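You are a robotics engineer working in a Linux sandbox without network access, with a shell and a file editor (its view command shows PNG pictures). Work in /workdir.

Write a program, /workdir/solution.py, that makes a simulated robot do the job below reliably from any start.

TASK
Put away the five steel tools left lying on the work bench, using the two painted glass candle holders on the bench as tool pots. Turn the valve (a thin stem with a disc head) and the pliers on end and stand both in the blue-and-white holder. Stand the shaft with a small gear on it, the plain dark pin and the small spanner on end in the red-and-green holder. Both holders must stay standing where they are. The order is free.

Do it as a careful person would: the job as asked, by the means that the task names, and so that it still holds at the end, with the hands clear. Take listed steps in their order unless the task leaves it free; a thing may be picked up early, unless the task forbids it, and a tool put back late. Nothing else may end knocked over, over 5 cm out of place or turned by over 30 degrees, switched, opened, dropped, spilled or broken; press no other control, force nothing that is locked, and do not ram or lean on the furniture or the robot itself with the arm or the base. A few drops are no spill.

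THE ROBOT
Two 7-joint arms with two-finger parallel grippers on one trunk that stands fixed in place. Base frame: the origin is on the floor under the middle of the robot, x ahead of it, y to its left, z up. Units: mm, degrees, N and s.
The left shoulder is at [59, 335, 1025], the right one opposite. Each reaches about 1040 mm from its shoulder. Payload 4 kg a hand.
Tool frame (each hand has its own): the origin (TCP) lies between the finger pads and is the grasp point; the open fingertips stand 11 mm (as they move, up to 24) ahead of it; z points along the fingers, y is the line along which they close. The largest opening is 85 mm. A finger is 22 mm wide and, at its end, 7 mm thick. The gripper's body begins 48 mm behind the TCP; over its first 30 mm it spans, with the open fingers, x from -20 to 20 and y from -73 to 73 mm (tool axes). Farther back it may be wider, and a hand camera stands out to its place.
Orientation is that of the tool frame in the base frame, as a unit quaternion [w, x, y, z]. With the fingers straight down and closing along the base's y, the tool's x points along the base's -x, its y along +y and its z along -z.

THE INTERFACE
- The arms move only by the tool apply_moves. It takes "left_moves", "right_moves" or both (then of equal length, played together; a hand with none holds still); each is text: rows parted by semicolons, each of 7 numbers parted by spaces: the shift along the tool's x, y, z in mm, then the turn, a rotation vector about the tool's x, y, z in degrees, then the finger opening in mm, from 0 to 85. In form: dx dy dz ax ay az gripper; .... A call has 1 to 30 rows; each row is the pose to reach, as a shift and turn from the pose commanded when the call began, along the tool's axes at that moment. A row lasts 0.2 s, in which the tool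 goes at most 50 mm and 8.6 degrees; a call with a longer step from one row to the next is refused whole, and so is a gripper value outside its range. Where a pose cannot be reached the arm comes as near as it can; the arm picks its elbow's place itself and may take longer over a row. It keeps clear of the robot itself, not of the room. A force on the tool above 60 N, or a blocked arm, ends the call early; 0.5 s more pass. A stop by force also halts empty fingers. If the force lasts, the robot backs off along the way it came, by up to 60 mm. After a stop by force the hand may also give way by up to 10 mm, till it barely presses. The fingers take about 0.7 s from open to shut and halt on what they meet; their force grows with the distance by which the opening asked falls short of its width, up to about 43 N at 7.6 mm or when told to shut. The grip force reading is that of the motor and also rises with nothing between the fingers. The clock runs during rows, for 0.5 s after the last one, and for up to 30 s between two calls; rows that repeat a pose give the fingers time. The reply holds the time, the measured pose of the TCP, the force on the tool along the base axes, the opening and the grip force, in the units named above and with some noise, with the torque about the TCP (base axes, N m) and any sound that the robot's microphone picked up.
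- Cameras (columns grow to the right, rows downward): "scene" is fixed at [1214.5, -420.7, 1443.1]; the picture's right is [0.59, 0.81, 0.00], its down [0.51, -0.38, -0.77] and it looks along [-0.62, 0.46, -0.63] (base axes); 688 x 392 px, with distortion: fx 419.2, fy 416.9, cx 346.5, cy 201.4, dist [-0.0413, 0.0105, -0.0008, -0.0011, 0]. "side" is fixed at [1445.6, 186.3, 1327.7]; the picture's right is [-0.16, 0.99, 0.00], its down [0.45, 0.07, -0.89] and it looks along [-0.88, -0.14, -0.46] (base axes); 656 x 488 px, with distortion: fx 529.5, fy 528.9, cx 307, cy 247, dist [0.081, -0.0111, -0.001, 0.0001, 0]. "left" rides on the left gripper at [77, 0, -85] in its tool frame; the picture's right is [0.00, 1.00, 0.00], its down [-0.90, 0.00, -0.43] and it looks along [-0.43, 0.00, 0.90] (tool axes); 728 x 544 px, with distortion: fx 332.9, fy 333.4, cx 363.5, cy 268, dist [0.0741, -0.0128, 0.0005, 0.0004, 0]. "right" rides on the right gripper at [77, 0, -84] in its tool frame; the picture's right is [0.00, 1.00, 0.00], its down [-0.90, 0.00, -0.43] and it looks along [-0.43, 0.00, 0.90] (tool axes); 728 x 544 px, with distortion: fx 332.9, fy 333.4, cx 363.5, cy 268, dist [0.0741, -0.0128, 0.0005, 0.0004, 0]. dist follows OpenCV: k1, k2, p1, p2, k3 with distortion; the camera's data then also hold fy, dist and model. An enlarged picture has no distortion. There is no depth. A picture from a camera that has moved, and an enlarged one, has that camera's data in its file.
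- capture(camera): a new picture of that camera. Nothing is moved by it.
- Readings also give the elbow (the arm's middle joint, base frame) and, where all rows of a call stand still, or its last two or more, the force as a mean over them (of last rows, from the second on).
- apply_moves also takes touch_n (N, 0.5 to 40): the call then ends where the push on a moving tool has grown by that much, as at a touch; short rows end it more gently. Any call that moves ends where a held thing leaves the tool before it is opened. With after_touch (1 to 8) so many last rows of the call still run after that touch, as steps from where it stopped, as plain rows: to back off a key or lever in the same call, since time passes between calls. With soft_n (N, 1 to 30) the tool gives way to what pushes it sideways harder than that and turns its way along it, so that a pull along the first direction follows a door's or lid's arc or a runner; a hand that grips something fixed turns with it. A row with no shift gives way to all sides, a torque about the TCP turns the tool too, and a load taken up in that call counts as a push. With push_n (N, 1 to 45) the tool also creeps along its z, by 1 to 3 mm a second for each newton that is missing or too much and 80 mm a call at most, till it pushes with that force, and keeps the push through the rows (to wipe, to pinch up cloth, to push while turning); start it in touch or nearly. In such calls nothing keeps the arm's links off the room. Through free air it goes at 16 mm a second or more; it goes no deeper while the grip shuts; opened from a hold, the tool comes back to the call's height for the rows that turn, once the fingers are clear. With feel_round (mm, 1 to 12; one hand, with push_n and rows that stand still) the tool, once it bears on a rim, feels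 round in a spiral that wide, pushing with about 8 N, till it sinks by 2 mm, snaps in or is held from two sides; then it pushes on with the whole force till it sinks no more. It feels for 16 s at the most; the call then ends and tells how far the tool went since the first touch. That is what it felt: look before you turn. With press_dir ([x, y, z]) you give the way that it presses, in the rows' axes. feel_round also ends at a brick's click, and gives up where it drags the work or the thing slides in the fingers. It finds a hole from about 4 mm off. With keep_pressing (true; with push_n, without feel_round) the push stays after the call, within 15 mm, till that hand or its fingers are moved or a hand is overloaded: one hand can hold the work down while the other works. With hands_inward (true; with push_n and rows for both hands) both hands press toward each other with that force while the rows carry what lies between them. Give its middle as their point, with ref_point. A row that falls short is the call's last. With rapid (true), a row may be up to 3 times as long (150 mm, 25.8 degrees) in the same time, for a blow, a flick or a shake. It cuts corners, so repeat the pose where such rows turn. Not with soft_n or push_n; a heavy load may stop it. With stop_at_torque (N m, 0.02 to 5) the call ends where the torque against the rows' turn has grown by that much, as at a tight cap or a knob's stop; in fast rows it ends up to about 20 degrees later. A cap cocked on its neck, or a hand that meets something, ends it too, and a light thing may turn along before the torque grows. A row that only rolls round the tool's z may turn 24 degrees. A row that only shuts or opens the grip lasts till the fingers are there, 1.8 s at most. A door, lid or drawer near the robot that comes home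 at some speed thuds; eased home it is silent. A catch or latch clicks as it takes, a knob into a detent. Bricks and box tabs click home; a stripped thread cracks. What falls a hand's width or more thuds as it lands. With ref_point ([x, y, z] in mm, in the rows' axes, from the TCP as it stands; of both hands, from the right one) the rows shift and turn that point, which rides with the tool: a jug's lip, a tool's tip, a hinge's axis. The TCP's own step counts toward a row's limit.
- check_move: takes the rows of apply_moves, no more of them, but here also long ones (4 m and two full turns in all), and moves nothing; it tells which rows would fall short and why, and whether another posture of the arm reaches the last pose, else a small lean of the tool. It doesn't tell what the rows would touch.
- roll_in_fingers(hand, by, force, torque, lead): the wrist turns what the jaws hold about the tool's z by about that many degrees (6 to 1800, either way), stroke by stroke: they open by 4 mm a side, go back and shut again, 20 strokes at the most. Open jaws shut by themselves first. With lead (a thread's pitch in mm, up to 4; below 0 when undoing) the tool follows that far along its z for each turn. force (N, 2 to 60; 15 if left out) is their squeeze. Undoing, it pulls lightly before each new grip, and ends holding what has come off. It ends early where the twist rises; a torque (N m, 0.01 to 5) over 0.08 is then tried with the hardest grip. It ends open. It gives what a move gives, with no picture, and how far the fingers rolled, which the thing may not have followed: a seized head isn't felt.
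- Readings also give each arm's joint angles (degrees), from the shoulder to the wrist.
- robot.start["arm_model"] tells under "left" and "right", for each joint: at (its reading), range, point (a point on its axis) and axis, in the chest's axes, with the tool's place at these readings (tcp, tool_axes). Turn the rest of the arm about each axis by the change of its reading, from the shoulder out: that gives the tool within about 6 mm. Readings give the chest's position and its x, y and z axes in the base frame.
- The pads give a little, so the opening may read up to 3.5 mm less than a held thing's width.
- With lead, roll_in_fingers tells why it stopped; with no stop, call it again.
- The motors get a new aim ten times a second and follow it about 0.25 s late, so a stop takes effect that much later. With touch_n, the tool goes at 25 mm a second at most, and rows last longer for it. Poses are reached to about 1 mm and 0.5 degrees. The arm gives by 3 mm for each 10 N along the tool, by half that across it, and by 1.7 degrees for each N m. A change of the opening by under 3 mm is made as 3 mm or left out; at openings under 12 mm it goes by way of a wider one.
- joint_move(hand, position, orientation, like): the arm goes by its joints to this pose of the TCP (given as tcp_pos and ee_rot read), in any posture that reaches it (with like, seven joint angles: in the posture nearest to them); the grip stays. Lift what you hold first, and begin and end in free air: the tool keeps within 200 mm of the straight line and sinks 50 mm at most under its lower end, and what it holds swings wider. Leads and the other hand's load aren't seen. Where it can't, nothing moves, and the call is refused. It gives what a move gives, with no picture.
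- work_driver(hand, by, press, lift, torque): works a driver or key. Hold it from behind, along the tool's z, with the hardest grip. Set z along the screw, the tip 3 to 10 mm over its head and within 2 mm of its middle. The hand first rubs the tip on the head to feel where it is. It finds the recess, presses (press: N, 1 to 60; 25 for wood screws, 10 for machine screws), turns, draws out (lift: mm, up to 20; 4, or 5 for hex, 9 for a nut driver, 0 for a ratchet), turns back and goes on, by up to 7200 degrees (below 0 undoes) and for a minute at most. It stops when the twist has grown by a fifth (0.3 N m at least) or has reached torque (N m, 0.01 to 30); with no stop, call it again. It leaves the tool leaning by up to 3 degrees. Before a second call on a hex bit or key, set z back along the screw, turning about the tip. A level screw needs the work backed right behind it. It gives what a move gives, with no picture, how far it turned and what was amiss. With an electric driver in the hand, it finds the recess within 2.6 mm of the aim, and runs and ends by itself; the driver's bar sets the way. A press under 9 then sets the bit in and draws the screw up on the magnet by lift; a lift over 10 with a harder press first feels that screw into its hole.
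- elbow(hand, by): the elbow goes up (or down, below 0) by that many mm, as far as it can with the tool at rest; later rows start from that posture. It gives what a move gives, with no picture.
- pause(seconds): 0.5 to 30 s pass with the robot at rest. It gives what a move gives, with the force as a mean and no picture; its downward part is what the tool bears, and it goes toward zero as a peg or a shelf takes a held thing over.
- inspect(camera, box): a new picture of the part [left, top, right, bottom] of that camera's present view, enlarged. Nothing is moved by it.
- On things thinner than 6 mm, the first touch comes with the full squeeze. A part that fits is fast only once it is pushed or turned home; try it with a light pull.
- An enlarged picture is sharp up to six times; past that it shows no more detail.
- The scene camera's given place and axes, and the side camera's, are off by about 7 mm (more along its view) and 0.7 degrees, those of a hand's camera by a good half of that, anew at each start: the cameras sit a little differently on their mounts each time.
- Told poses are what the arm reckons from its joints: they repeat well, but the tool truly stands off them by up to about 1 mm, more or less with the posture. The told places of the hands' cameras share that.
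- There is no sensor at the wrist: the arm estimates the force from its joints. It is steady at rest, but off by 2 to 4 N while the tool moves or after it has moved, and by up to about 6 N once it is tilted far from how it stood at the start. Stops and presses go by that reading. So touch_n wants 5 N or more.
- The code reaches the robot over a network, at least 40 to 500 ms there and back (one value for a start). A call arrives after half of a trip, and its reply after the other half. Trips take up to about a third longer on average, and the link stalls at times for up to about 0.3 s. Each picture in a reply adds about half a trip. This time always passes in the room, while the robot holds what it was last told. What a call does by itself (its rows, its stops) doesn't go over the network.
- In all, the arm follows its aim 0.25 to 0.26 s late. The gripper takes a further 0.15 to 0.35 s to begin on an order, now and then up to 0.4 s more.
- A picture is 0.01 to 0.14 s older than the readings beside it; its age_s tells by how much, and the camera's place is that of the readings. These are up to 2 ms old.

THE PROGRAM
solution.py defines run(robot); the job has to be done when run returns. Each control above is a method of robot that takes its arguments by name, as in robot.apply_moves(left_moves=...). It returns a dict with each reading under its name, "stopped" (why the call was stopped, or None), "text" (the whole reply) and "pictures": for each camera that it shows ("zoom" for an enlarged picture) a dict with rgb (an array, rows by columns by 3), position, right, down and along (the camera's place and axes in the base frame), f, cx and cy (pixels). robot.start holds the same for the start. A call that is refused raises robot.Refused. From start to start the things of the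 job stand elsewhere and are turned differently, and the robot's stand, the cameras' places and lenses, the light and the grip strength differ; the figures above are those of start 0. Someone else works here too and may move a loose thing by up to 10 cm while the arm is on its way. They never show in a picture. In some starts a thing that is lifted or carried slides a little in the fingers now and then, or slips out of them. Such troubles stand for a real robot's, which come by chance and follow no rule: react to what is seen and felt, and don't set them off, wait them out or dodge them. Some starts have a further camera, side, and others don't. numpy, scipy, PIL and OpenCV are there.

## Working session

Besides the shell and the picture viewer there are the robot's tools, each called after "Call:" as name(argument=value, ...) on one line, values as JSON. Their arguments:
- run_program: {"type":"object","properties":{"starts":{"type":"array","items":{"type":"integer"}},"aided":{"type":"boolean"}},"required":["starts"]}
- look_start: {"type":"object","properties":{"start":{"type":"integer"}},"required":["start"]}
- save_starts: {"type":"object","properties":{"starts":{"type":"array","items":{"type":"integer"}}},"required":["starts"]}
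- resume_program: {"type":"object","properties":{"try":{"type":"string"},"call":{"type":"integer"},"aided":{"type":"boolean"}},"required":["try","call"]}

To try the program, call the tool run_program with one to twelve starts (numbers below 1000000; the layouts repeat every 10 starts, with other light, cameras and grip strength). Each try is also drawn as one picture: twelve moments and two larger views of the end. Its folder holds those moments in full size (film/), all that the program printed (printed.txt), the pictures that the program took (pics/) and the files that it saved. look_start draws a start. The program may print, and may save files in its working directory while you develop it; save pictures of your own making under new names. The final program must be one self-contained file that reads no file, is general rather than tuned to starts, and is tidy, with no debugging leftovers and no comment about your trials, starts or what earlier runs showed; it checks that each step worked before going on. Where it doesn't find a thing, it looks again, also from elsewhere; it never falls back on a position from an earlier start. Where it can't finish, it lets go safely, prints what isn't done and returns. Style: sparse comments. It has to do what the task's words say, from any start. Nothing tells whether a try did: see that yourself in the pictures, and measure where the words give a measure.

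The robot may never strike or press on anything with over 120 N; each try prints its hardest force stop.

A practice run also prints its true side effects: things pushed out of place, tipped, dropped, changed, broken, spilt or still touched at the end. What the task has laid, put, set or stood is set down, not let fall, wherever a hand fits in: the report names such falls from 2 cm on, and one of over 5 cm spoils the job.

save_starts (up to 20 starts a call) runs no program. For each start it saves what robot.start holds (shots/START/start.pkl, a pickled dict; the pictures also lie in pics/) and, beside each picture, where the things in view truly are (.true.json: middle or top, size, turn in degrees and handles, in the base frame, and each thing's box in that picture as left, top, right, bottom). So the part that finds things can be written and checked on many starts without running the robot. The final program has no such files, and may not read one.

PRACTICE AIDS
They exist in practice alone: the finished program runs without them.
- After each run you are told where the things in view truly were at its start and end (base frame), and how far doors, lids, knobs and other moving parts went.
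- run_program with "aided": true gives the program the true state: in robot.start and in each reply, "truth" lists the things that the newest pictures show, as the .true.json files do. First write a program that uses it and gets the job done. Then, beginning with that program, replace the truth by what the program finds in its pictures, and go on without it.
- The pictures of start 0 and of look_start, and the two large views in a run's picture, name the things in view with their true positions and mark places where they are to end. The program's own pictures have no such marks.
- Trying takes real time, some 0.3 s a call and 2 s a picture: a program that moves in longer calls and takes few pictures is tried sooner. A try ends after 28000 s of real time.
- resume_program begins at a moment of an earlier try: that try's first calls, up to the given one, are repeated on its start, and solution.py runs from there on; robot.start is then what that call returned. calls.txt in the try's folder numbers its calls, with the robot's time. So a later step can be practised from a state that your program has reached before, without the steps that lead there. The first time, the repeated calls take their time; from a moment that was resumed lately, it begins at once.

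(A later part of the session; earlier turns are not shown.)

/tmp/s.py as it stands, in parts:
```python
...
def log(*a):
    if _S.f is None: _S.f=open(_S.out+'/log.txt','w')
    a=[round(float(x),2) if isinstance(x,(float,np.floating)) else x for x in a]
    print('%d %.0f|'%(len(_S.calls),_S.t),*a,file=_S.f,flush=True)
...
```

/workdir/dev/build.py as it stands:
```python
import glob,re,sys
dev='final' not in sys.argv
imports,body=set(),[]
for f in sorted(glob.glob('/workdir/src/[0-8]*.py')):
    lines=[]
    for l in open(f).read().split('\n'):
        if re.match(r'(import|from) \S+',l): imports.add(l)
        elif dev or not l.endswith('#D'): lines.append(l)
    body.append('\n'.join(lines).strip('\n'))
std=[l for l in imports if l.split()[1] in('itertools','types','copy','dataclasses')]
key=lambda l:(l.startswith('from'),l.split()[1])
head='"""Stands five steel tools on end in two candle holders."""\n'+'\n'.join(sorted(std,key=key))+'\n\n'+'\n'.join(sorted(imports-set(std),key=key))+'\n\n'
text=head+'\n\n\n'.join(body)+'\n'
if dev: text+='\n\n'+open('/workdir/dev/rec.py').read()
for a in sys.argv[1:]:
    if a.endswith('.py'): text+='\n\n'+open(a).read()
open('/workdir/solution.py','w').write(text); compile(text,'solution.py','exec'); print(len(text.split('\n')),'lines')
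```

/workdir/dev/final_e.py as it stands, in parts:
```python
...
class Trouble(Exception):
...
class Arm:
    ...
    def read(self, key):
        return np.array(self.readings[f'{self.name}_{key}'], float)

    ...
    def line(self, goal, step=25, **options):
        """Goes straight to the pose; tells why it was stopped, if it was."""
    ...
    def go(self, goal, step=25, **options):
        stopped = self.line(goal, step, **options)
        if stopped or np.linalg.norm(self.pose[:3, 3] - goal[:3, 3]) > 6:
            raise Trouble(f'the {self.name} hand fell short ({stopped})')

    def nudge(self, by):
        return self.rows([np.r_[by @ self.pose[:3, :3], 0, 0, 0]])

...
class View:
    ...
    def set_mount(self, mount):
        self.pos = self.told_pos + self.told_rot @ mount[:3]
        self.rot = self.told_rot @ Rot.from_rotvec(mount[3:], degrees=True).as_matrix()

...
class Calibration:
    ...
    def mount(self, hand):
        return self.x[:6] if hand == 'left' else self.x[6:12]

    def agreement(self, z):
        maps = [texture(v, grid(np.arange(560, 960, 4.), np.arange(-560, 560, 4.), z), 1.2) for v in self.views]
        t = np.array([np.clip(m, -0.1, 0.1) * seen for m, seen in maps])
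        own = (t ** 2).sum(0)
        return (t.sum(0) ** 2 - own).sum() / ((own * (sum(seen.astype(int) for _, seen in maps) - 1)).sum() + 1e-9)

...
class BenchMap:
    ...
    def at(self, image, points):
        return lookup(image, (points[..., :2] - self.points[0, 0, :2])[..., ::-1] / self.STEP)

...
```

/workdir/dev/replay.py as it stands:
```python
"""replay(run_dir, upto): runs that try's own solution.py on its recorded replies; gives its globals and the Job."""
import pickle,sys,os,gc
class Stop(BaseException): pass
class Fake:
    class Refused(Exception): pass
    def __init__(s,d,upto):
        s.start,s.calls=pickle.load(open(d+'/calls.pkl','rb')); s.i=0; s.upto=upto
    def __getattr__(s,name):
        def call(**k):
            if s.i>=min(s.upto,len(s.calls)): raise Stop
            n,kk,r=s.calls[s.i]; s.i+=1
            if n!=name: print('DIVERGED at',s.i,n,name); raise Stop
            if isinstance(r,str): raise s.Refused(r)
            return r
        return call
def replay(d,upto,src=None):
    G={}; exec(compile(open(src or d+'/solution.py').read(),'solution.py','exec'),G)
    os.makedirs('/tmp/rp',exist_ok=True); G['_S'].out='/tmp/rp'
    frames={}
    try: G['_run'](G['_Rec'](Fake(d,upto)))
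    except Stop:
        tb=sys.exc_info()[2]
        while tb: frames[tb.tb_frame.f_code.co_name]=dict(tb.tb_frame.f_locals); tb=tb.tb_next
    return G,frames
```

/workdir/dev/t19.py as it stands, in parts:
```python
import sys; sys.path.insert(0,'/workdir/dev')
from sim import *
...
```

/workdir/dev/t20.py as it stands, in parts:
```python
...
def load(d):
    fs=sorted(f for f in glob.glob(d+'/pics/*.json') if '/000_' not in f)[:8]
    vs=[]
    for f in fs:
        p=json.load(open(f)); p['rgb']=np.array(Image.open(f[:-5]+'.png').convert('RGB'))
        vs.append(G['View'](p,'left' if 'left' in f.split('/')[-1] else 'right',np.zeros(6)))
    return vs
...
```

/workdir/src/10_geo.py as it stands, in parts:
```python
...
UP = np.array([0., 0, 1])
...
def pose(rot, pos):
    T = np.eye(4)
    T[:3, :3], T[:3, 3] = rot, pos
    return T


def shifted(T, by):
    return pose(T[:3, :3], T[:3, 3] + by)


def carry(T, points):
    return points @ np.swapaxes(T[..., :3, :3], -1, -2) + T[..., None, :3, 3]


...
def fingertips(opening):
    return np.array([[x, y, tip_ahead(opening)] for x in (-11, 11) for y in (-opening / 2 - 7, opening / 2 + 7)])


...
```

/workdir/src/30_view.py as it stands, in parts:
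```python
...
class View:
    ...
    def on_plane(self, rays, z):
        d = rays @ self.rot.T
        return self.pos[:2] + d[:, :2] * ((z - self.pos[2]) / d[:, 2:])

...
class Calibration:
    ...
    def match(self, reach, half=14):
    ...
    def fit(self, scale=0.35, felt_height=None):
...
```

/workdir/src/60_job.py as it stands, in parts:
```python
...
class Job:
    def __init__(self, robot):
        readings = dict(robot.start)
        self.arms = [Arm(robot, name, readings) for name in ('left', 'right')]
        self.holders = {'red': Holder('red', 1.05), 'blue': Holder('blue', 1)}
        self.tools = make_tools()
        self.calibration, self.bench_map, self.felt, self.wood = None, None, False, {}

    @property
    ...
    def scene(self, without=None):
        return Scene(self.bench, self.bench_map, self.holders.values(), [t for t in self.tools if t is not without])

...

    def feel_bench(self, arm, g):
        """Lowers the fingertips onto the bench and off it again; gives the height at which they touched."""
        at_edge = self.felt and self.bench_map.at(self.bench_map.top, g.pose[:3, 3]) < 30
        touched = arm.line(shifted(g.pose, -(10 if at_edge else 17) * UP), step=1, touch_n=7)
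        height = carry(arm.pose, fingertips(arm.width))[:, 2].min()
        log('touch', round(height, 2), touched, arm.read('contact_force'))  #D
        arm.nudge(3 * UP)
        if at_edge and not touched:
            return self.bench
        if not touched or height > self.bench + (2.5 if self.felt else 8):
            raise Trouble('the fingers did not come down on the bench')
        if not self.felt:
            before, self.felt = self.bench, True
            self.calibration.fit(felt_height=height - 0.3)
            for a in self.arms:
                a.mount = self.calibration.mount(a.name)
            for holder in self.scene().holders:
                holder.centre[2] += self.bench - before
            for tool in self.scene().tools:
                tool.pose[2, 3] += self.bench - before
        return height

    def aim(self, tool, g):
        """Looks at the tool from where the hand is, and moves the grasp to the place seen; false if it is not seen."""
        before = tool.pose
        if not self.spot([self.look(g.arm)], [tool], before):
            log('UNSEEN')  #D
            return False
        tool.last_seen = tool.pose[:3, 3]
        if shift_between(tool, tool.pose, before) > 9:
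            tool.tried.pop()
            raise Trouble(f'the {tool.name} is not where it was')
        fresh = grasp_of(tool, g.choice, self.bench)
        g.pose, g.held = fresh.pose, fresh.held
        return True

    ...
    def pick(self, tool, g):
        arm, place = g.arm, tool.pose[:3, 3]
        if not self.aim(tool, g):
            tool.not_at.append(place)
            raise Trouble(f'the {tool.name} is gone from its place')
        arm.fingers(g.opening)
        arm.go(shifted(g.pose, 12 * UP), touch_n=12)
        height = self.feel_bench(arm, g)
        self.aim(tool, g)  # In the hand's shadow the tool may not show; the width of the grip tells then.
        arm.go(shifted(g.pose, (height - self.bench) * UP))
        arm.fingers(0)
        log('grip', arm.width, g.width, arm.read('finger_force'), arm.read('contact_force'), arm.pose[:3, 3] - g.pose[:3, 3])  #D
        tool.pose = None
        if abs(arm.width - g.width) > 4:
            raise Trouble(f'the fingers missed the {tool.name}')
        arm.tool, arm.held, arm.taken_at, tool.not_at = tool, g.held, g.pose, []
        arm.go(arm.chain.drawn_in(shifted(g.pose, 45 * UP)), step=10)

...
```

```bash
cd /workdir; cat > dev/t21.py <<'E'
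import sys; sys.path.insert(0,'/workdir/dev')
from replay import *
import numpy as np
G,fr=replay('/workdir/runs/052_start342',19)
job=fr['run']['job']; c=job.calibration
print(c.x.round(2), sum(len(p[1]) for p in c.pairs))
def res(): 
    g=np.concatenate([(va.on_plane(ra,c.x[12])-vb.on_plane(rb,c.x[12]))[:,:2] for va,ra,vb,rb in c.pairs]); n=np.linalg.norm(g,axis=1); return np.median(n).round(3),np.mean(np.log1p((g/0.35)**2)).round(4)
print(res())
for z in (794,797,800): c.fit(felt_height=z); print(c.x.round(2),res())
c.match(3); c.fit(); print(c.x.round(2),res())
E
python3 dev/t21.py; sed -n '/^class View/,/^class Calib/p' src/30_view.py
```

```text
[  0.8  -4.8   4.   -0.4   0.1  -0.1  -1.7  -0.1   2.5   0.3   0.1  -0.5 791. ] 542
(np.float64(1.091), np.float64(1.4827))
[  1.2  -4.1   1.   -0.4   0.1  -0.2  -2.6   1.8  -0.5   0.4   0.1  -0.5 794. ] (np.float64(1.2), np.float64(1.5092))
[  1.6  -3.6  -2.   -0.5   0.1  -0.2  -2.6   2.5  -3.8   0.4   0.1  -0.5 797. ] (np.float64(1.298), np.float64(1.5866))
[  2.1  -2.8  -5.   -0.5   0.1  -0.3  -2.8   3.5  -7.2   0.3   0.1  -0.5 800. ] (np.float64(1.38), np.float64(1.696))
[  0.8  -4.6   2.3  -0.4   0.1  -0.1  -1.4   0.2   0.5   0.3   0.   -0.5 792.6] (np.float64(1.054), np.float64(1.3985))
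class View:
    """A hand camera's picture; the mount is the camera's offset (mm, degrees) from its told pose."""

    def __init__(self, picture, hand, mount):
        self.rgb, self.hand = picture['rgb'], hand
        self.focal = np.array([picture['f'], picture.get('fy', picture['f'])], float)
        self.middle = np.array([picture['cx'], picture['cy']], float)
        self.dist = np.array(picture.get('dist', np.zeros(5)), float)
        self.told_pos = np.array(picture['position'], float)
        self.told_rot = Rot.from_matrix(np.column_stack([picture[k] for k in ('right', 'down', 'along')])).as_matrix()
        self.set_mount(mount)
        self.free = np.ones(self.rgb.shape[:2], np.float32)
        self.free[[0, -1]] = self.free[:, [0, -1]] = 0

    def set_mount(self, mount):
        self.pos = self.told_pos + self.told_rot @ mount[:3]
        self.rot = self.told_rot @ Rot.from_rotvec(mount[3:], degrees=True).as_matrix()

    def project(self, points):
        c = (points - self.pos) @ self.rot
        depth = np.maximum(c[..., 2], 1e-3)
        x, y = np.clip(c[..., 0] / depth, -1.6, 1.6), np.clip(c[..., 1] / depth, -1.6, 1.6)
        k1, k2, p1, p2 = self.dist[:4]
        r = x * x + y * y
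        g = 1 + r * (k1 + r * k2)
        return np.stack([x * g + 2 * p1 * x * y + p2 * (r + 2 * x * x),
                         y * g + p1 * (r + 2 * y * y) + 2 * p2 * x * y], -1) * self.focal + self.middle

    def scale(self, points):
        return self.focal[0] / np.maximum((points - self.pos) @ self.rot[:, 2], 20)

    def rays(self, points):
        c = (points - self.pos) @ self.rot
        return c / c[:, 2:]

    def on_plane(self, rays, z):
        d = rays @ self.rot.T
        return self.pos[:2] + d[:, :2] * ((z - self.pos[2]) / d[:, 2:])

    def plane_points(self, z):
        """For each pixel, the place that it shows on a level plane."""
        h, w = self.free.shape
        normal = (grid(np.arange(h), np.arange(w), 0)[..., 1::-1].reshape(-1, 1, 2) - self.middle) / self.focal
        rays = cv2.undistortPoints(normal, np.eye(3), self.dist)[:, 0]
        return self.on_plane(np.c_[rays, np.ones(h * w)], z).reshape(h, w, 2)

    def hide(self, centres, radii):
        for px, r in zip(self.project(centres), radii * self.scale(centres)):
            cv2.circle(self.free, (int(px[0]), int(px[1])), int(r), 0, -1)

    def sample(self, image, points):
        px = self.project(points)
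        return lookup(image, px), lookup(self.free, px) > 0.99

    def bench_colours(self, bench):
        colours, seen = self.sample(self.rgb, grid(np.arange(600, 900, 4.), np.arange(-600, 600, 4.), bench))
        return colours[seen]

    def set_wood(self, wood):
        """Sorts pixels by brightness and colour ratios against the bench's; shadows hardly change the ratios."""
        self.wood = wood  #D
        shade = np.log(cv2.GaussianBlur(self.rgb.astype(np.float32), (0, 0), 0.6) + 6) - np.log(wood + 6).astype(np.float32)
        like = (np.abs(shade[..., 2] - shade[..., 0]) < 0.13) & (np.abs(shade[..., 1]) < 0.6)
        if like.mean() > 0.05:
            shade -= np.median(shade[like], 0)
        light, blue, green = shade[..., :2].mean(-1), shade[..., 2] - shade[..., 0], shade[..., 1] - shade[..., 0]
        brown = ramp(0.12 * light - green, 0.06, 0.16) * ramp(-light, 0.15, 0.4)
        woody = ramp(-np.abs(blue), -0.2, -0.12) * ramp(-np.abs(green), -0.08, -0.055)
        weight = woody * ramp(light, -1.3, -0.9)
        shadow = np.minimum(0, cv2.GaussianBlur(light * weight, (0, 0), 18) / (cv2.GaussianBlur(weight, (0, 0), 18) + 0.02))
        dark = ramp(2.5 * np.maximum(blue - 0.03, 0) - light + shadow, 0.35, 0.8)
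        self.maps = {'colour': np.dstack([np.maximum(light, -1.2) * 0.7, blue * ramp(light, -2.2, -1.2)]),
                     'steel': np.maximum(ramp(blue, 0.1, 0.3), dark * (1 - brown)),
                     'red': brown,
                     'blue': np.maximum(ramp(blue, 0.06, 0.2), ramp(-blue, 0.1, 0.3) * ramp(light, -0.45, -0.3)),
                     'wood': woody * ramp(light, -0.8, -0.6)}

    def compare(self, earlier):
        """Adds the change since an earlier picture from the same place."""
        now, then = (np.log(cv2.GaussianBlur(v.rgb.astype(np.float32), (0, 0), 0.8) + 20) for v in (self, earlier))
        self.maps['change'] = now - then
        self.free *= earlier.free


def texture(view, points, fine):
    grey, seen = view.sample(np.log(view.rgb.mean(-1, dtype=np.float32) + 12), points)
    return cv2.GaussianBlur(grey, (0, 0), fine) - cv2.GaussianBlur(grey, (0, 0), 5), seen


def peak(three):
    a, b, c = three
    return 0.5 * (a - c) / min(a - 2 * b + c, -1e-9)


class Calibration:
```

```bash
cd /workdir; cat > dev/t21.py <<'E'
import sys; sys.path.insert(0,'/workdir/dev')
from replay import *
import numpy as np
for d in sys.argv[1:]:
    G,fr=replay('/workdir/runs/'+d,19)
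    job=fr['run']['job']; c=job.calibration; V=c.views
    def res(): 
        g=np.concatenate([(va.on_plane(ra,c.x[12])-vb.on_plane(rb,c.x[12]))[:,:2] for va,ra,vb,rb in c.pairs]); n=np.linalg.norm(g,axis=1); return len(n),np.median(n).round(3),np.mean(np.log1p((g/0.35)**2)).round(4)
    print(d,c.x.round(2),res())
    if len(sys.argv)>3: continue
    for va,ra,vb,rb in c.pairs:
        g=(va.on_plane(ra,c.x[12])-vb.on_plane(rb,c.x[12])); print(V.index(va),V.index(vb),len(g),np.median(g,0).round(2),g.std(0).round(2),va.on_plane(ra,c.x[12]).mean(0).round())
    for v in V: v.set_mount(np.zeros(6))
    zs=np.arange(760.,841,8); print(zs,[round(float(c.agreement(z)),3) for z in zs])
    c.x=np.r_[np.zeros(12),max(zs,key=c.agreement)]
    for reach,scale in ((20,2.),(6,.6),(3,.35),(3,.35),(3,.35),(3,.35)):
        c.match(reach); c.fit(scale); print(c.x,res())
E
python3 dev/t21.py 052_start342; python3 dev/t21.py 052_start343 052_start344 052_start346 052_start347 052_start348 052_start335 052_start320 045_start306
```

```text
052_start342 [  0.8  -4.8   4.   -0.4   0.1  -0.1  -1.7  -0.1   2.5   0.3   0.1  -0.5 791. ] (542, np.float64(1.091), np.float64(1.4827))
1 0 31 [-0.  -0.8] [1.  0.7] [799. 360.]
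2 0 35 [-0.5 -0.2] [0.8 0.8] [760. 233.]
2 1 46 [0.1 0.3] [0.7 0.6] [743. 384.]
3 0 14 [-0.6  0.1] [0.4 0.8] [849. 123.]
3 1 10 [0.6 0.6] [0.9 0.7] [838. 180.]
3 2 13 [ 0.1 -0.2] [0.6 1.4] [776.  90.]
4 0 2 [ 1.7 -2.5] [0.5 0.8] [ 947. -196.]
4 3 26 [-0.9 -1.2] [0.9 0.8] [ 822. -366.]
5 0 6 [-1.1 -0. ] [0.3 1.5] [835. -34.]
5 2 6 [0.1 0.1] [0.3 1.1] [781.  23.]
5 3 27 [-0.9 -0.8] [0.9 0.6] [ 750. -274.]
5 4 37 [0.9 0.3] [0.7 0.5] [ 775. -355.]
6 0 39 [-0.   0.3] [0.9 1.3] [795. 179.]
6 1 50 [0.  0.1] [0.3 0.8] [811. 277.]
6 2 33 [-0.1  0.6] [0.6 1.1] [780. 148.]
6 3 18 [-0.4  0.8] [1.  0.7] [840. 110.]
6 4 3 [ 0.4 -0.8] [0.2 1.7] [ 696. -217.]
6 5 11 [0.1 0.7] [0.9 1.2] [767. -52.]
7 0 15 [ 0.4 -2.4] [0.9 1.4] [791. -19.]
7 1 14 [ 0.2 -1.2] [0.1 1. ] [712. 245.]
7 2 22 [ 0.3 -1.3] [0.8 1. ] [752.  45.]
7 3 15 [-0.3  0.5] [1.  1.4] [ 830. -135.]
7 4 24 [0.  0.4] [0.5 1.2] [ 813. -295.]
7 5 19 [-0.1  0.8] [0.8 1.2] [ 767. -164.]
7 6 26 [ 0.1 -0.4] [0.6 1. ] [761. -20.]
[760. 768. 776. 784. 792. 800. 808. 816. 824. 832. 840.] [0.113, 0.166, 0.25, 0.373, 0.503, 0.545, 0.48, 0.376, 0.282, 0.208, 0.171]
[  1.6  -3.6   0.8  -0.4   0.   -0.2  -1.4   0.7  -1.3   0.3  -0.   -0.5 793.2] (816, np.float64(1.629), np.float64(2.4966))
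[  1.2  -4.7   2.8  -0.4   0.1  -0.2  -1.7  -0.3   1.2   0.3   0.   -0.5 792. ] (719, np.float64(1.552), np.float64(1.8672))
[  0.8  -4.8   4.   -0.4   0.1  -0.1  -1.7  -0.1   2.5   0.3   0.1  -0.5 791. ] (542, np.float64(1.091), np.float64(1.4827))
[  0.5  -4.8   3.8  -0.4   0.1  -0.1  -1.6  -0.3   2.2   0.3   0.   -0.5 791.2] (535, np.float64(1.052), np.float64(1.4279))
[  0.3  -4.8   3.8  -0.4   0.2  -0.1  -1.6  -0.4   2.2   0.3   0.   -0.5 791.3] (535, np.float64(1.077), np.float64(1.4087))
[  0.3  -4.8   3.8  -0.4   0.2  -0.1  -1.6  -0.3   2.3   0.3   0.   -0.5 791.2] (539, np.float64(1.08), np.float64(1.4268))
052_start343 [ -1.4   0.2   4.3   0.5  -0.4   0.5   1.9  -1.7   1.7  -0.2   0.3   0.2 799.8] (579, np.float64(0.432), np.float64(0.9022))
052_start344 [ -0.2   0.3   5.1  -0.1   0.6   0.3  -3.4  -1.2  -1.5  -0.1  -0.   -0.4 802.7] (503, np.float64(1.201), np.float64(1.5101))
052_start346 [ -1.7  -1.1  -0.9   0.3   0.3   0.4  -0.6   3.4  -6.2   0.    0.1   0.3 801.6] (501, np.float64(0.657), np.float64(1.0645))
052_start347 [ -2.1   0.9   7.5  -0.3  -0.2   0.    2.2   1.9  -8.    0.   -0.1   0.2 798.8] (648, np.float64(0.895), np.float64(1.268))
052_start348 [ -0.2  -1.   -3.4  -0.3   0.1   0.1   2.2   1.3  -2.8   0.1   0.4   0.  800.9] (541, np.float64(0.46), np.float64(0.9427))
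052_start335 [  0.4   0.9  12.5   0.2   0.   -0.    2.7   3.7   4.    0.1  -0.3  -0.1 799.7] (512, np.float64(0.645), np.float64(1.1201))
052_start320 [ -2.9  -0.8   8.1  -0.1  -0.    0.1   0.9   1.    5.1   0.4   0.3   0.1 797.9] (503, np.float64(0.551), np.float64(0.9566))
045_start306 [  0.7  -0.9   0.2   0.1   0.7  -0.2   1.2  -2.2  -2.4  -0.   -0.2   0.4 803.7] (515, np.float64(0.905), np.float64(1.2723))
```

```bash
cd /workdir; cat > dev/t22.py <<'E'
import sys; sys.path.insert(0,'/workdir/dev')
from replay import *
import numpy as np
from scipy.optimize import least_squares
from scipy.spatial.transform import Rotation as Rot
np.set_printoptions(precision=2)
for d in sys.argv[1:]:
    G,fr=replay('/workdir/runs/'+d,19); np.set_printoptions(precision=2)
    job=fr['run']['job']; c=job.calibration; V=c.views
    c.match(6); x0=c.x.copy()
    print(d,x0[12].round(1),V[0].focal,V[0].middle,V[0].dist.tolist())
    def model(kind):
        n={'none':0,'lens':8,'view':48,'viewpos':24,'arm':12}[kind]
        def mis(x,raw=False):
            e=x[13:]
            for i,v in enumerate(V):
                m=(x[:6] if v.hand=='left' else x[6:12]).copy()
                if kind=='view': m+=e[6*i:6*i+6]*[.5,.5,.5,.1,.1,.1]
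                if kind=='viewpos': m[:3]+=e[3*i:3*i+3]*.5
                v.set_mount(m)
            def ray(v,r):
                if kind!='lens': return r
                f,k,p,a=e[:4] if v.hand=='left' else e[4:]
                rr=(r[:,:2]**2).sum(1,keepdims=True)
                return np.c_[r[:,:2]*(1+.01*f+.01*k*rr+.005*p*rr**2)*[1+.003*a,1],r[:,2]]
            g=np.concatenate([(va.on_plane(ray(va,ra),x[12])-vb.on_plane(ray(vb,rb),x[12])) for va,ra,vb,rb in c.pairs])
            if raw: return np.median(np.linalg.norm(g,axis=1))
            return np.r_[g.ravel(),x[:12]/c.SPREAD*.17,e*.17]
        r=least_squares(mis,np.r_[x0,np.zeros(n)],loss='soft_l1',f_scale=.35,max_nfev=25)
        print('  ',kind,'z %.1f'%r.x[12],'res %.2f'%mis(r.x,True),r.x[13:] if kind=='lens' else np.abs(r.x[13:]).max(initial=0).round(1))
    for k in('none','lens','viewpos','view'): model(k)
E
python3 dev/t22.py 052_start342 052_start344 052_start347 045_start306 052_start343
```

```text
052_start342 791.0 [332.9 333.4] [363.5 268. ] [0.0741, -0.0128, 0.0005, 0.0004, 0.0]
   none z 792.4 res 1.51 0.0
   lens z 792.0 res 1.42 [ 0.73  0.51 -0.46  0.56 -0.24  0.57 -0.69  1.89]
   viewpos z 441.5 res 0.23 496.9
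   view z 502.6 res 0.25 476.1
052_start344 802.7 [332.9 333.4] [363.5 268. ] [0.0741, -0.0128, 0.0005, 0.0004, 0.0]
   none z 803.1 res 1.38 0.0
   lens z 803.1 res 1.31 [ 0.6  -1.01  0.9   0.52 -0.32 -0.14  0.92 -0.09]
   viewpos z 513.5 res 0.34 422.4
   view z 553.5 res 0.38 362.3
052_start347 798.8 [332.9 333.4] [363.5 268. ] [0.0741, -0.0128, 0.0005, 0.0004, 0.0]
   none z 799.3 res 1.06 0.0
   lens z 799.0 res 0.99 [ 0.58  0.09 -0.07  0.35  0.3   0.8  -1.04  0.11]
   viewpos z 495.8 res 0.26 449.2
   view z 528.1 res 0.31 399.1
045_start306 803.7 [332.9 333.4] [363.5 268. ] [0.0741, -0.0128, 0.0005, 0.0004, 0.0]
   none z 803.9 res 1.12 0.0
   lens z 803.6 res 1.06 [ 0.16 -0.24  0.18  0.48 -0.77 -0.39  0.62 -0.1 ]
   viewpos z 568.5 res 0.45 333.5
   view z 706.5 res 0.63 137.9
052_start343 799.8 [332.9 333.4] [363.5 268. ] [0.0741, -0.0128, 0.0005, 0.0004, 0.0]
   none z 800.5 res 0.81 0.0
   lens z 800.1 res 0.82 [ 0.09  0.49 -0.92  0.52 -0.39 -0.66  0.88  0.24]
   viewpos z 544.1 res 0.35 365.7
   view z 610.4 res 0.46 271.9
```

```bash
cd /workdir; python3 - <<'E'
s=open('src/60_job.py').read()
a=s.index("    def feel_bench(self, arm, g):"); b=s.index("    def aim(self, tool, g):")
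s=s[:a]+'''    def set_bench(self, height, g):
        rise, self.felt = height - self.bench, True
        self.calibration.fit(felt_height=height)
        for arm in self.arms:
            arm.mount = self.calibration.mount(arm.name)
        for place in [h.centre for h in self.scene().holders] + [t.pose[:3, 3] for t in self.scene().tools] + [g.pose[:3, 3]]:
            place[2] += rise
        if abs(rise) > 5:
            raise Trouble('the bench is not at the height that it seemed to be')

    def feel_bench(self, arm, g):
        """Lowers the fingertips onto the bench and off it again; gives the height at which they touched.

        A touch that is too high counts only once it has been felt at two places."""
        place = g.pose[:3, 3].copy()
        at_edge = self.felt and self.bench_map.at(self.bench_map.top, place) < 30
        touched = arm.line(shifted(g.pose, -(10 if at_edge else 22) * UP), step=1, touch_n=7)
        height = carry(arm.pose, fingertips(arm.width))[:, 2].min()
        log('touch', round(height, 2), touched, arm.read('contact_force'))  #D
        arm.nudge(3 * UP)
        if not touched:
            if at_edge:
                return self.bench
            raise Trouble('the fingers did not come down on the bench')
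        if (height > self.bench + (2.5 if self.felt else 14)
                and not any(abs(h - height) < 1 and np.linalg.norm(p - place) > 120 for p, h in self.high_touches)):
            self.high_touches.append((place, height))
            raise Trouble('the fingers came down on something')
        if not self.felt or (abs(height - self.bench) > 2.5 and not at_edge):
            self.set_bench(height - 0.3, g)
        return height

'''+s[b:]
s=s.replace("        self.calibration, self.bench_map, self.felt, self.wood = None, None, False, {}\n","        self.calibration, self.bench_map, self.wood = None, None, {}\n        self.felt, self.high_touches = False, []\n")
s=s.replace("arm.go(shifted(g.pose, 12 * UP), touch_n=12)","arm.go(shifted(g.pose, (12 if self.felt else 24) * UP), touch_n=12)")
open('src/60_job.py','w').write(s)
E
python3 dev/build.py; cat runs/0[2-5]*/log.txt | grep "| touch" | awk '{print int($4*2+0.5)/2}' | sort -n | uniq -c; python3 dev/dn.py 052 pin spanner shaft | cut -c1-140; python3 dev/sm.py 052 343 346 320| cut -c1-200
```

```text
1580 lines
      1 798.5
     13 799
     40 799.5
    165 800
    146 800.5
     39 801
      2 801.5
      1 804.5
      1 805.5
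310 spanner 1, -33, 23.6, lean ('4.5', '65.0') f -0.7 [ 4.2 -1.7  1.5] h err[-2.1 -0.4] | r 26.8 z 49 tilt 5 -> ['5']
310 pin 1, -37, 9, 35 lean ('1.0', '-25.0') f -0.3 [ 2.3 -1.7  0.8] h err[-2.4 -0. ] | r 21.9 z 47 tilt 1 -> ['0']
310 shaft 1, -40, 9, 35 lean ('6.0', '-175.0') f -0.9 [0.  1.7 0. ] h err[-0.3 -2.5] | r 19.2 z 56 tilt 8 -> ['12']
320 spanner 1, -33, 23.6, lean ('4.5', '65.0') f 5.3 [3.3 4.1 3.7] h err[-0.4  0.1] | r 24.6 z 49 tilt 7 -> ['8']
320 pin 1, -37, 9, 35 lean ('1.0', '-25.0') f -0.8 [2.5 2.9 3.2] h err[-1.1  0.7] | r 20.6 z 47 tilt 1 -> ['0']
320 shaft 1, -40, 9, 35 lean ('6.0', '-175.0') f -0.6 [-0.6  0.4  2.1] h err[0.4 0.4] | r 18.0 z 56 tilt 7 -> ['10']
321 spanner 1, -33, 23.6, lean ('4.5', '-35.0') f 0.6 [ 2.7 -0.3  2.6] h err[-0.8  1.9] | r 28.6 z 49 tilt 4 -> ['5']
321 pin 1, -37, 9, 35 lean ('1.0', '65.0') f 0.4 [ 1.6 -0.7  1.2] h err[-1.5  0.8] | r 20.6 z 47 tilt 2 -> ['0']
321 shaft 1, -40, 9, 35 lean ('6.0', '-175.0') f -0.4 [ 0.3 -1.7  1.8] h err[ 0.3 -0.8] | r 16.3 z 56 tilt 7 -> ['9']
335 spanner 1, -33, 23.6, lean ('4.5', '65.0') f 0.3 [-0.3 -0.5  1.1] h err[ 0.  -0.1] | r 26.8 z 49 tilt 4 -> ['6']
335 pin 1, -37, 9, 35 lean ('1.0', '-35.0') f 0.2 [ 0.8 -1.2  2. ] h err[-0.3 -0.1] | r 22.0 z 47 tilt 2 -> ['0']
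335 shaft 1, -40, 9, 35 lean ('6.0', '-175.0') f -0.7 [-2.3 -1.3 -0.8] h err[ 1.1 -1.7] | r 17.3 z 56 tilt 6 -> ['8']
343 spanner 1, -33, 23.6, lean ('4.5', '-35.0') f 0.7 [-1.9 -4.  -0.2] h err[-0.2  0.9] | r 28.0 z 49 tilt 6 -> ['6']
343 pin 1, -37, 9, 25 lean ('1.0', '55.0') f -0.1 [ 0.  -1.9  1.6] h err[ 0.1 -0.2] | r 22.2 z 47 tilt 0 -> ['0']
343 shaft 1, -40, 9, 35 lean ('6.0', '-175.0') f 0.4 [ 0.9  0.4 -0.5] h err[ 1.3 -0.5] | r 18.1 z 56 tilt 7 -> ['9']
344 spanner 1, -33, 23.6, lean ('4.5', '65.0') f 1.4 [0.5 0.  1. ] h err[0.2 0.4] | r 26.8 z 49 tilt 5 -> ['7']
344 pin 1, -37, 9, 35 lean ('1.0', '-25.0') f 2.3 [-0.3 -1.   0.7] h err[ 1.9 -0.6] | r 22.8 z 47 tilt 2 -> ['0']
344 shaft 1, -40, 9, 35 lean ('6.0', '-175.0') f 0.3 [-2.4  0.9  1.9] h err[0.1 0.4] | r 17.1 z 56 tilt 6 -> ['9']
346 spanner 1, -33, 23.6, lean ('4.5', '65.0') f 1.0 [-1.1 -1.2  2.1] h err[-0.5 -0.7] | r 26.8 z 49 tilt 5 -> ['6']
346 pin -1, 37, 9, 35 lean ('1.0', '-25.0') f 1.2 [-0.3 -1.5  1.3] h err[-0.7  0.8] | r 21.0 z 47 tilt 1 -> ['0']
346 shaft 1, -40, 9, 35 lean ('6.0', '-175.0') f 1.1 [ 0.7 -2.4  0.8] h err[-1.1 -0.1] | r 19.1 z 56 tilt 6 -> ['9']
347 spanner 1, -33, 23.6, lean ('4.5', '-35.0') f -0.7 [-0.9  2.7  0.4] h err[-0.3  1. ] | r 26.1 z 49 tilt 5 -> ['7']
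347 pin 1, -37, 9, 35 lean ('1.0', '65.0') f -0.2 [-1.2  1.1  1.4] h err[-1.1  0.1] | r 20.6 z 47 tilt 1 -> ['0']
347 shaft 1, -40, 9, 35 lean ('6.0', '-175.0') f -0.6 [-1.5  2.1  0.6] h err[ 0.1 -0.5] | r 18.0 z 56 tilt 7 -> ['8']
348 spanner 1, -33, 23.6, lean ('4.5', '65.0') f 0.6 [ 0.  -0.8  3.3] h err[ 0.4 -1.7] | r 24.6 z 49 tilt 8 -> ['10']
348 pin 1, -37, 9, 35 lean ('1.0', '-25.0') f 1.9 [-0.9  0.5  0.7] h err[-1.  -0.3] | r 21.0 z 47 tilt 1 -> ['0']
348 shaft 1, -40, 9, 35 lean ('6.0', '-175.0') f 1.3 [-0.6 -1.1  1.3] h err[ 0.4 -0.7] | r 18.2 z 56 tilt 6 -> ['7']
052_start320 
  18 spanner r [30 the spanner is not where it was ] 
  32 spanner r q.96(0>2) q.94(2>1) f5.3 S.93 8 
  74 pin right q.98(2>1) q.98(1>0) f-0.8 S.77 8/0 
  116 shaft lef SLIP[701.6 253.4 899.8] [134 the gear shaft slipped ] 
  139 shaft lef q.0(3>1) q.96(0>0) f-0.6 S.95 8/0/10 
  180 valve lef SLIP[762.4 234.6 982.7] [195 the valve slipped ] 
  199 valve lef q.98(1>2) q.96(2>1) f-1.1 S.93 180 
  239 pliers le q.87(4>4) q.93(3>3) f-0.9 S.88 180/4 | 281 547| END real 1130 cpu 58
052_start343 
  18 spanner r SLIP[ 632.9 -199.8  871.2] [32 the spanner slipped ] 
  37 spanner r q.96(2>0) q.86(1>1) f0.7 S.97 6 
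  73 pin right [89 the fingers missed the pin ] 
  94 pin right [99 the pin is gone from its place ] 
  113 pin right q.94(1>1) q.99(1>1) f-0.1 S.0 6/0 
  169 shaft lef q.96(1>1) q.94(1>1) f0.4 S.95 6/0/9 
  214 valve lef q.96(1>2) q.97(2>1) f0.1 S.98 180 
  258 pliers le SLIP[652.5 318.8 969.4] [272 the pair of pliers slipped ] 
  276 pliers le q.94(4>4) q.9(3>3) f-0.5 S.87 180/3 | 317 656| END real 1229 cpu 74
052_start346 
  18 spanner r q.87(3>1) q.94(1>1) f1.0 S.97 6 
  57 pin right [71 the fingers missed the pin ] 
  76 pin right q.92(1>1) q.0(2>2) f1.2 S.86 6/0 
  115 shaft lef q.94(1>0) q.96(1>1) f1.1 S.92 6/0/9 
  160 valve lef q.97(1>1) q.97(1>1) f-0.0 S.99 180 
  204 pliers le q.94(4>3) q.89(3>3) f1.9 S.84 180/3 | 246 544| END real 990 cpu 50
```

```bash
cd /workdir; sed -n '/^57 .*PLAN/,/^7[6-9] .*PLAN/p' runs/052_start346/log.txt | cut -c1-170 | grep -v travel
```

```text
57 144| PLAN pin right (1, -37, 9, 35, 1, 0, 0) 0.0 1.5
60 156| post 3.6 [  67. -251. -150.] [0.2 1.  0. ]
64 165| spot pin 1.07 [ 732.4 -350.1  804.7] 0.0 err[-0.6 -0.1 -0.3] tilt 90/0
67 177| touch 800.91 stopped in row 19 (right hand): the force on the tool changed by as much as was asked; the commanded pose now lies on the row's line, as far along as
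69 178| UNSEEN
71 182| grip 0.0 9 20.5 [-1.  -2.  -1.4] [ 0.6 -0.1  0.6]
71 182| TROUBLE the fingers missed the pin 
76 189| spot pin 0.72 [ 737.1 -256.3  804.7] 160.9 err[ 1.1  1.7 -0.3] tilt 90/0
76 189| PLAN pin right (-1, 37, 9, 35, 1, 0, 0) 0.0 1.5
```

Call:
run_program(starts=[342,349,352], aided=true)

```text
start 342: the program ran to its end; ended at 434 s after 247 calls; force stops 0; side effects: none; picture: runs/053_start342/film.png
truly, at the start (base frame, mm): engine valve middle [722.0, 104.0, 810.0], turned 32.0 degrees; candle holder top [633.0, -45.0, 806.0], turned -123.0 degrees; pinion shaft middle [614.0, 250.0, 812.0], turned -90.0 degrees; candle holder top [733.0, -266.0, 806.0], turned -125.0 degrees; steel drift pin middle [683.0, -350.0, 805.0], turned -90.0 degrees; old spanner middle [621.0, -250.0, 802.0], turned -90.0 degrees; pair of pliers middle [652.0, 373.0, 804.0], turned -90.0 degrees; painted candle holder middle [633.0, -45.0, 837.0], turned -60.0 degrees; pliers handle middle [638.0, 365.0, 805.0], turned to -0.0 degrees (shut 0.0, open 28.0); painted candle holder middle [733.0, -266.0, 837.0], turned -55.0 degrees; care card middle [835.0, 128.0, 801.0], turned -90.0 degrees; brown fob key ring middle [850.0, 32.0, 803.0], turned to -0.1 degrees (shut -120.0, open 120.0); brown fob rivet middle [850.0, 5.0, 810.0], slid to 0.0 (shut 0.0, open 3.0); leather key fob middle [850.0, -10.0, 803.0], turned -90.0 degrees
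truly, at the end (base frame, mm): engine valve middle [627.0, -45.0, 860.0], turned -173.0 degrees; candle holder top [633.0, -46.0, 806.0], turned -122.0 degrees; pinion shaft middle [713.0, -268.0, 862.0], turned 92.0 degrees; candle holder top [733.0, -266.0, 806.0], turned -125.0 degrees; steel drift pin middle [744.0, -250.0, 853.0], turned 117.0 degrees; old spanner middle [756.0, -282.0, 855.0], turned 54.0 degrees; pair of pliers middle [658.0, -56.0, 884.0], turned 74.0 degrees; painted candle holder middle [733.0, -266.0, 837.0], turned -55.0 degrees; pliers handle middle [660.0, -48.0, 898.0], turned to 0.1 degrees (shut 0.0, open 28.0)
truly, parts that move: pliers handle turns from 0 (shut) to 28 (open) degrees: -0 at the start, -0 to 0.1 on the way, 0.1 at the end; brown fob key ring turns from -120 (shut) to 120 (open) degrees: -0.1 at the start, -0.1 to -0.1 on the way, -0.1 at the end; brown fob rivet slides from 0 (shut) to 3 (open) mm: 0 at the start, 0 to 0 on the way, 0 at the end; press lever turns from 0 (shut) to 63 (open) degrees: -0 at the start, -0 to -0 on the way, -0 at the end; burnishing wheel turns from 0 (shut) to 360 (open) degrees: -0 at the start, -0 to -0 on the way, -0 at the end; burnisher switch turns from 0 (shut) to 60 (open) degrees: 0 at the start, 0 to 0 on the way, 0 at the end; press ram slides from 0 (shut) to 30 (open) mm: 0 at the start, 0 to 0 on the way, 0 at the end; teal fob key ring turns from -120 (shut) to 120 (open) degrees: -0.1 at the start, -0.1 to -0.1 on the way, -0.1 at the end
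Setback: the pin is not where it was.

start 349: the program ran to its end; ended at 618 s after 267 calls; force stops 0; side effects: none; picture: runs/053_start349/film.png
truly, at the start (base frame, mm): engine valve middle [772.0, 154.0, 810.0], turned 32.0 degrees; candle holder top [658.0, 59.0, 806.0], turned 27.0 degrees; pinion shaft middle [664.0, 300.0, 812.0], turned -90.0 degrees; candle holder top [781.0, -92.0, 806.0], turned 146.0 degrees; steel drift pin middle [733.0, -300.0, 805.0], turned -90.0 degrees; old spanner middle [671.0, -200.0, 802.0], turned -90.0 degrees; pair of pliers middle [702.0, 424.0, 804.0], turned -90.0 degrees; pliers handle middle [688.0, 415.0, 805.0], turned to -0.0 degrees (shut 0.0, open 28.0); painted candle holder middle [658.0, 59.0, 837.0], turned 90.0 degrees
truly, at the end (base frame, mm): engine valve middle [653.0, 58.0, 860.0], turned -171.0 degrees; candle holder top [659.0, 57.0, 806.0], turned 29.0 degrees; pinion shaft middle [760.0, -92.0, 862.0], turned 99.0 degrees; candle holder top [781.0, -92.0, 806.0], turned 146.0 degrees; steel drift pin middle [791.0, -74.0, 853.0], turned 140.0 degrees; old spanner middle [804.0, -106.0, 855.0], turned 58.0 degrees; pair of pliers middle [684.0, 50.0, 884.0], turned 85.0 degrees; pliers handle middle [685.0, 58.0, 898.0], turned to 0.0 degrees (shut 0.0, open 28.0)
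truly, parts that move: pliers handle turns from 0 (shut) to 28 (open) degrees: -0 at the start, -0 to -0 on the way, 0 at the end; brown fob key ring turns from -120 (shut) to 120 (open) degrees: -0.1 at the start, -0.1 to -0.1 on the way, -0.1 at the end; brown fob rivet slides from 0 (shut) to 3 (open) mm: 0 at the start, 0 to 0 on the way, 0 at the end; burnisher switch turns from 0 (shut) to 60 (open) degrees: 0 at the start, 0 to 0 on the way, 0 at the end; press lever turns from 0 (shut) to 63 (open) degrees: -0 at the start, -0 to -0 on the way, -0 at the end; strap drawer slides from 0 (shut) to 320 (open) mm: 0 at the start, 0 to 0 on the way, 0 at the end; teal fob rivet slides from 0 (shut) to 3 (open) mm: 0 at the start, 0 to 0 on the way, 0 at the end; teal fob key ring turns from -120 (shut) to 120 (open) degrees: -0.1 at the start, -0.1 to -0.1 on the way, -0.1 at the end
Setback: the spanner did not go into its holder.

start 352: the program ran to its end; ended at 439 s after 238 calls; force stops 0; side effects: none; picture: runs/053_start352/film.png
truly, at the start (base frame, mm): engine valve middle [722.0, 104.0, 810.0], turned 32.0 degrees; candle holder top [633.0, -45.0, 806.0], turned -123.0 degrees; pinion shaft middle [614.0, 250.0, 812.0], turned -90.0 degrees; candle holder top [733.0, -266.0, 806.0], turned -125.0 degrees; steel drift pin middle [683.0, -350.0, 805.0], turned -90.0 degrees; old spanner middle [621.0, -250.0, 802.0], turned -90.0 degrees; pair of pliers middle [652.0, 373.0, 804.0], turned -90.0 degrees; painted candle holder middle [633.0, -45.0, 837.0], turned -60.0 degrees; painted candle holder middle [733.0, -266.0, 837.0], turned -55.0 degrees
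truly, at the end (base frame, mm): engine valve middle [625.0, -44.0, 860.0], turned -172.0 degrees; candle holder top [633.0, -45.0, 806.0], turned -123.0 degrees; pinion shaft middle [713.0, -268.0, 862.0], turned 94.0 degrees; candle holder top [733.0, -266.0, 806.0], turned -125.0 degrees; steel drift pin middle [744.0, -250.0, 853.0], turned 129.0 degrees; old spanner middle [756.0, -284.0, 855.0], turned 53.0 degrees; pair of pliers middle [654.0, -56.0, 884.0], turned 74.0 degrees; painted candle holder middle [733.0, -266.0, 837.0], turned -55.0 degrees; pliers handle middle [656.0, -48.0, 898.0], turned to 0.0 degrees (shut 0.0, open 28.0)
truly, parts that move: pliers handle turns from 0 (shut) to 28 (open) degrees: -0 at the start, -0 to -0 on the way, 0 at the end; brown fob key ring turns from -120 (shut) to 120 (open) degrees: -0.1 at the start, -0.1 to -0.1 on the way, -0.1 at the end; press lever turns from 0 (shut) to 63 (open) degrees: -0 at the start, -0 to -0 on the way, -0 at the end; burnishing wheel turns from 0 (shut) to 360 (open) degrees: -0 at the start, -0 to -0 on the way, -0 at the end; burnisher switch turns from 0 (shut) to 60 (open) degrees: 0 at the start, 0 to 0 on the way, 0 at the end; press ram slides from 0 (shut) to 30 (open) mm: 0 at the start, 0 to 0 on the way, 0 at the end; brown fob rivet slides from 0 (shut) to 3 (open) mm: 0 at the start, 0 to 0 on the way, 0 at the end; teal fob key ring turns from -120 (shut) to 120 (open) degrees: -0.1 at the start, -0.1 to -0.1 on the way, -0.1 at the end
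```

```bash
cd /workdir; grep "| bench\|| touch" runs/053_start342/log.txt | cut -c1-100; python3 dev/sm.py 053; sed -n '/^18 .*PLAN/,/TROUBLE/p' runs/053_start349/log.txt | grep -v "travel\|spot" | cut -c1-170
```

```text
18 38| bench 798.68 [  1.1  -1.5  -6.3  -0.4   0.1  -0.2  -1.1   2.7  -6.9   0.3  -0.1  -0.5 798.7]
27 79| touch 800.27 stopped in row 29 (right hand): the force on the tool changed by as much as was 
71 152| touch 800.39 stopped in row 19 (right hand): the force on the tool changed by as much as was
81 171| touch 800.27 stopped in row 18 (right hand): the force on the tool changed by as much as was
124 243| touch 800.48 stopped in row 19 (right hand): the force on the tool changed by as much as wa
170 316| touch 800.16 stopped in row 19 (left hand): the force on the tool changed by as much as was
212 379| touch 800.06 stopped in row 18 (left hand): the force on the tool changed by as much as was
053_start342 
  18 spanner r q.99(1>0) q.97(1>1) f1.3 S.96 6 
  60 pin right [73 the pin is not where it was ] 
  75 pin right q.96(1>0) q.97(1>0) f0.5 S.98 6/0 
  113 shaft rig NP q.97(2>1) q.94(2>2) f1.1 S.99 6/0/8 
  162 valve lef q.96(4>1) q.96(2>1) f-0.1 S.99 180 
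  204 pliers le q.84(4>3) q.86(4>4) f-0.7 S.82 180/3 | 247 434| END real 1058 cpu 38
053_start349 
  18 spanner r q.89(3>4) q.79(4>6) [42 the spanner did not go into its holder ] {53 152| laid [ 725.  -200.   801.8] 0 3.74} 
  58 spanner r q.95(6>2) q.95(2>4) f3.7 S.94 6 
  96 pin right q.96(2>1) q.97(1>1) f0.3 S.97 6/0 
  138 shaft lef q.95(1>2) q.98(1>2) f-0.8 S.94 6/0/9 
  183 valve lef q.96(0>2) q.97(1>2) f-2.7 S.0 180 
  225 pliers le q.96(4>4) q.92(4>4) f-2.2 S.86 180/4 | 267 618| END real 1545 cpu 41
053_start352 
  18 spanner r q.97(2>2) q.94(2>2) f1.2 S.96 4 
  61 pin right q.94(1>2) q.99(2>2) f0.1 S.99 4/0 
  104 shaft rig NP q.99(1>1) q.97(1>2) f-0.0 S.99 4/0/8 
  153 valve lef q.96(1>1) q.96(1>1) f-0.1 S.98 180 
  195 pliers le q.87(3>2) q.86(2>2) f-1.1 S.85 180/0 | 238 439| END real 1029 cpu 36
18 46| PLAN spanner right (1, -33, 23.6, 35, 1, 0, 0) 0.0 1.3
20 68| post 5.4 [  67. -251. -150.] [ 0.6  0.8 -0. ]
27 92| touch 800.15 stopped in row 29 (right hand): the force on the tool changed by as much as was asked; the commanded pose now lies on the row's line, as far along as 
31 98| grip 24.1 23.6 37.4 [ 1.2 -3.  -0.3] [ 0.3 -0.2 -0.1]
33 100| backdrop [1. 1.]
33 100| route (0, 0, 35) 0 h 118.0 [108. 129. 140. 158. 168. 186. 196. 218.]
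39 114| holder red 0.8 [780.6 -92.5 799.8] err[-0.4 -0.5]
39 114| held [-4.4 -2.8 -2. ] 0.97 0.37
39 114| in hand 0.89 err[-1.3  2.7 -0.4] tilt 2/86 err[-2.4  3.5  4.2] tilt 2/88
39 114| place 4.1 lean 4.5 dir -35.0 [ 18.6 -13.    6.2] 30.69
42 118| holder red 0.73 [780.6 -93.9 799.8] err[-0.4 -1.9]
42 118| held [-1.6 -1.   0.1] 0.96 0.33
42 118| in hand 0.79 err[-1.6  2.4  3.9] tilt 3/86 err[-2.4  3.   5.6] tilt 3/85
42 118| TROUBLE the spanner did not go into its holder 
```

```bash
cd /workdir; python3 dev/t21.py 053_start342 053_start349 053_start352; python3 - <<'E'
import pickle,numpy as np
np.set_printoptions(suppress=True,precision=2,linewidth=200)
for d in ('052_start342','053_start342','052_start343'):
    st,calls=pickle.load(open(f'/workdir/runs/{d}/calls.pkl','rb')); print(d)
    for i in range(1,18):
        n,k,r=calls[i]
        if n=='capture':
            h=k['camera']; p=calls[i-1][2]; pic=r['pictures'][h]
            print(' ',i,h,'dt %.2f'%(r['time_s']-p['time_s']),'age',pic.get('age_s'),'vs goal',np.subtract(r[h+'_tcp_pos'],calls[i-1][1]['position']),'moved',np.subtract(r[h+'_tcp_pos'],p[h+'_tcp_pos']),np.subtract(r[h+'_joint angles'],p[h+'_joint angles']))
E
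```

```text
053_start342 [  1.1  -1.5  -6.3  -0.4   0.1  -0.2  -1.1   2.7  -6.9   0.3  -0.1  -0.5 798.7] (610, np.float64(0.871), np.float64(1.3006))
053_start349 [ -1.1  -1.6   4.   -0.    0.2  -0.2  -0.7   2.7   3.6  -0.2  -0.1   0.5 798.1] (511, np.float64(1.084), np.float64(1.4077))
053_start352 [ -1.2  -3.5   1.1  -0.3  -0.3   0.1  -2.3  -2.5   2.2   0.3  -0.1   0.2 800.1] (630, np.float64(0.949), np.float64(1.2774))
052_start342Traceback (most recent call last):
  File "<stdin>", line 9, in <module>
KeyError: 'time_s'
```

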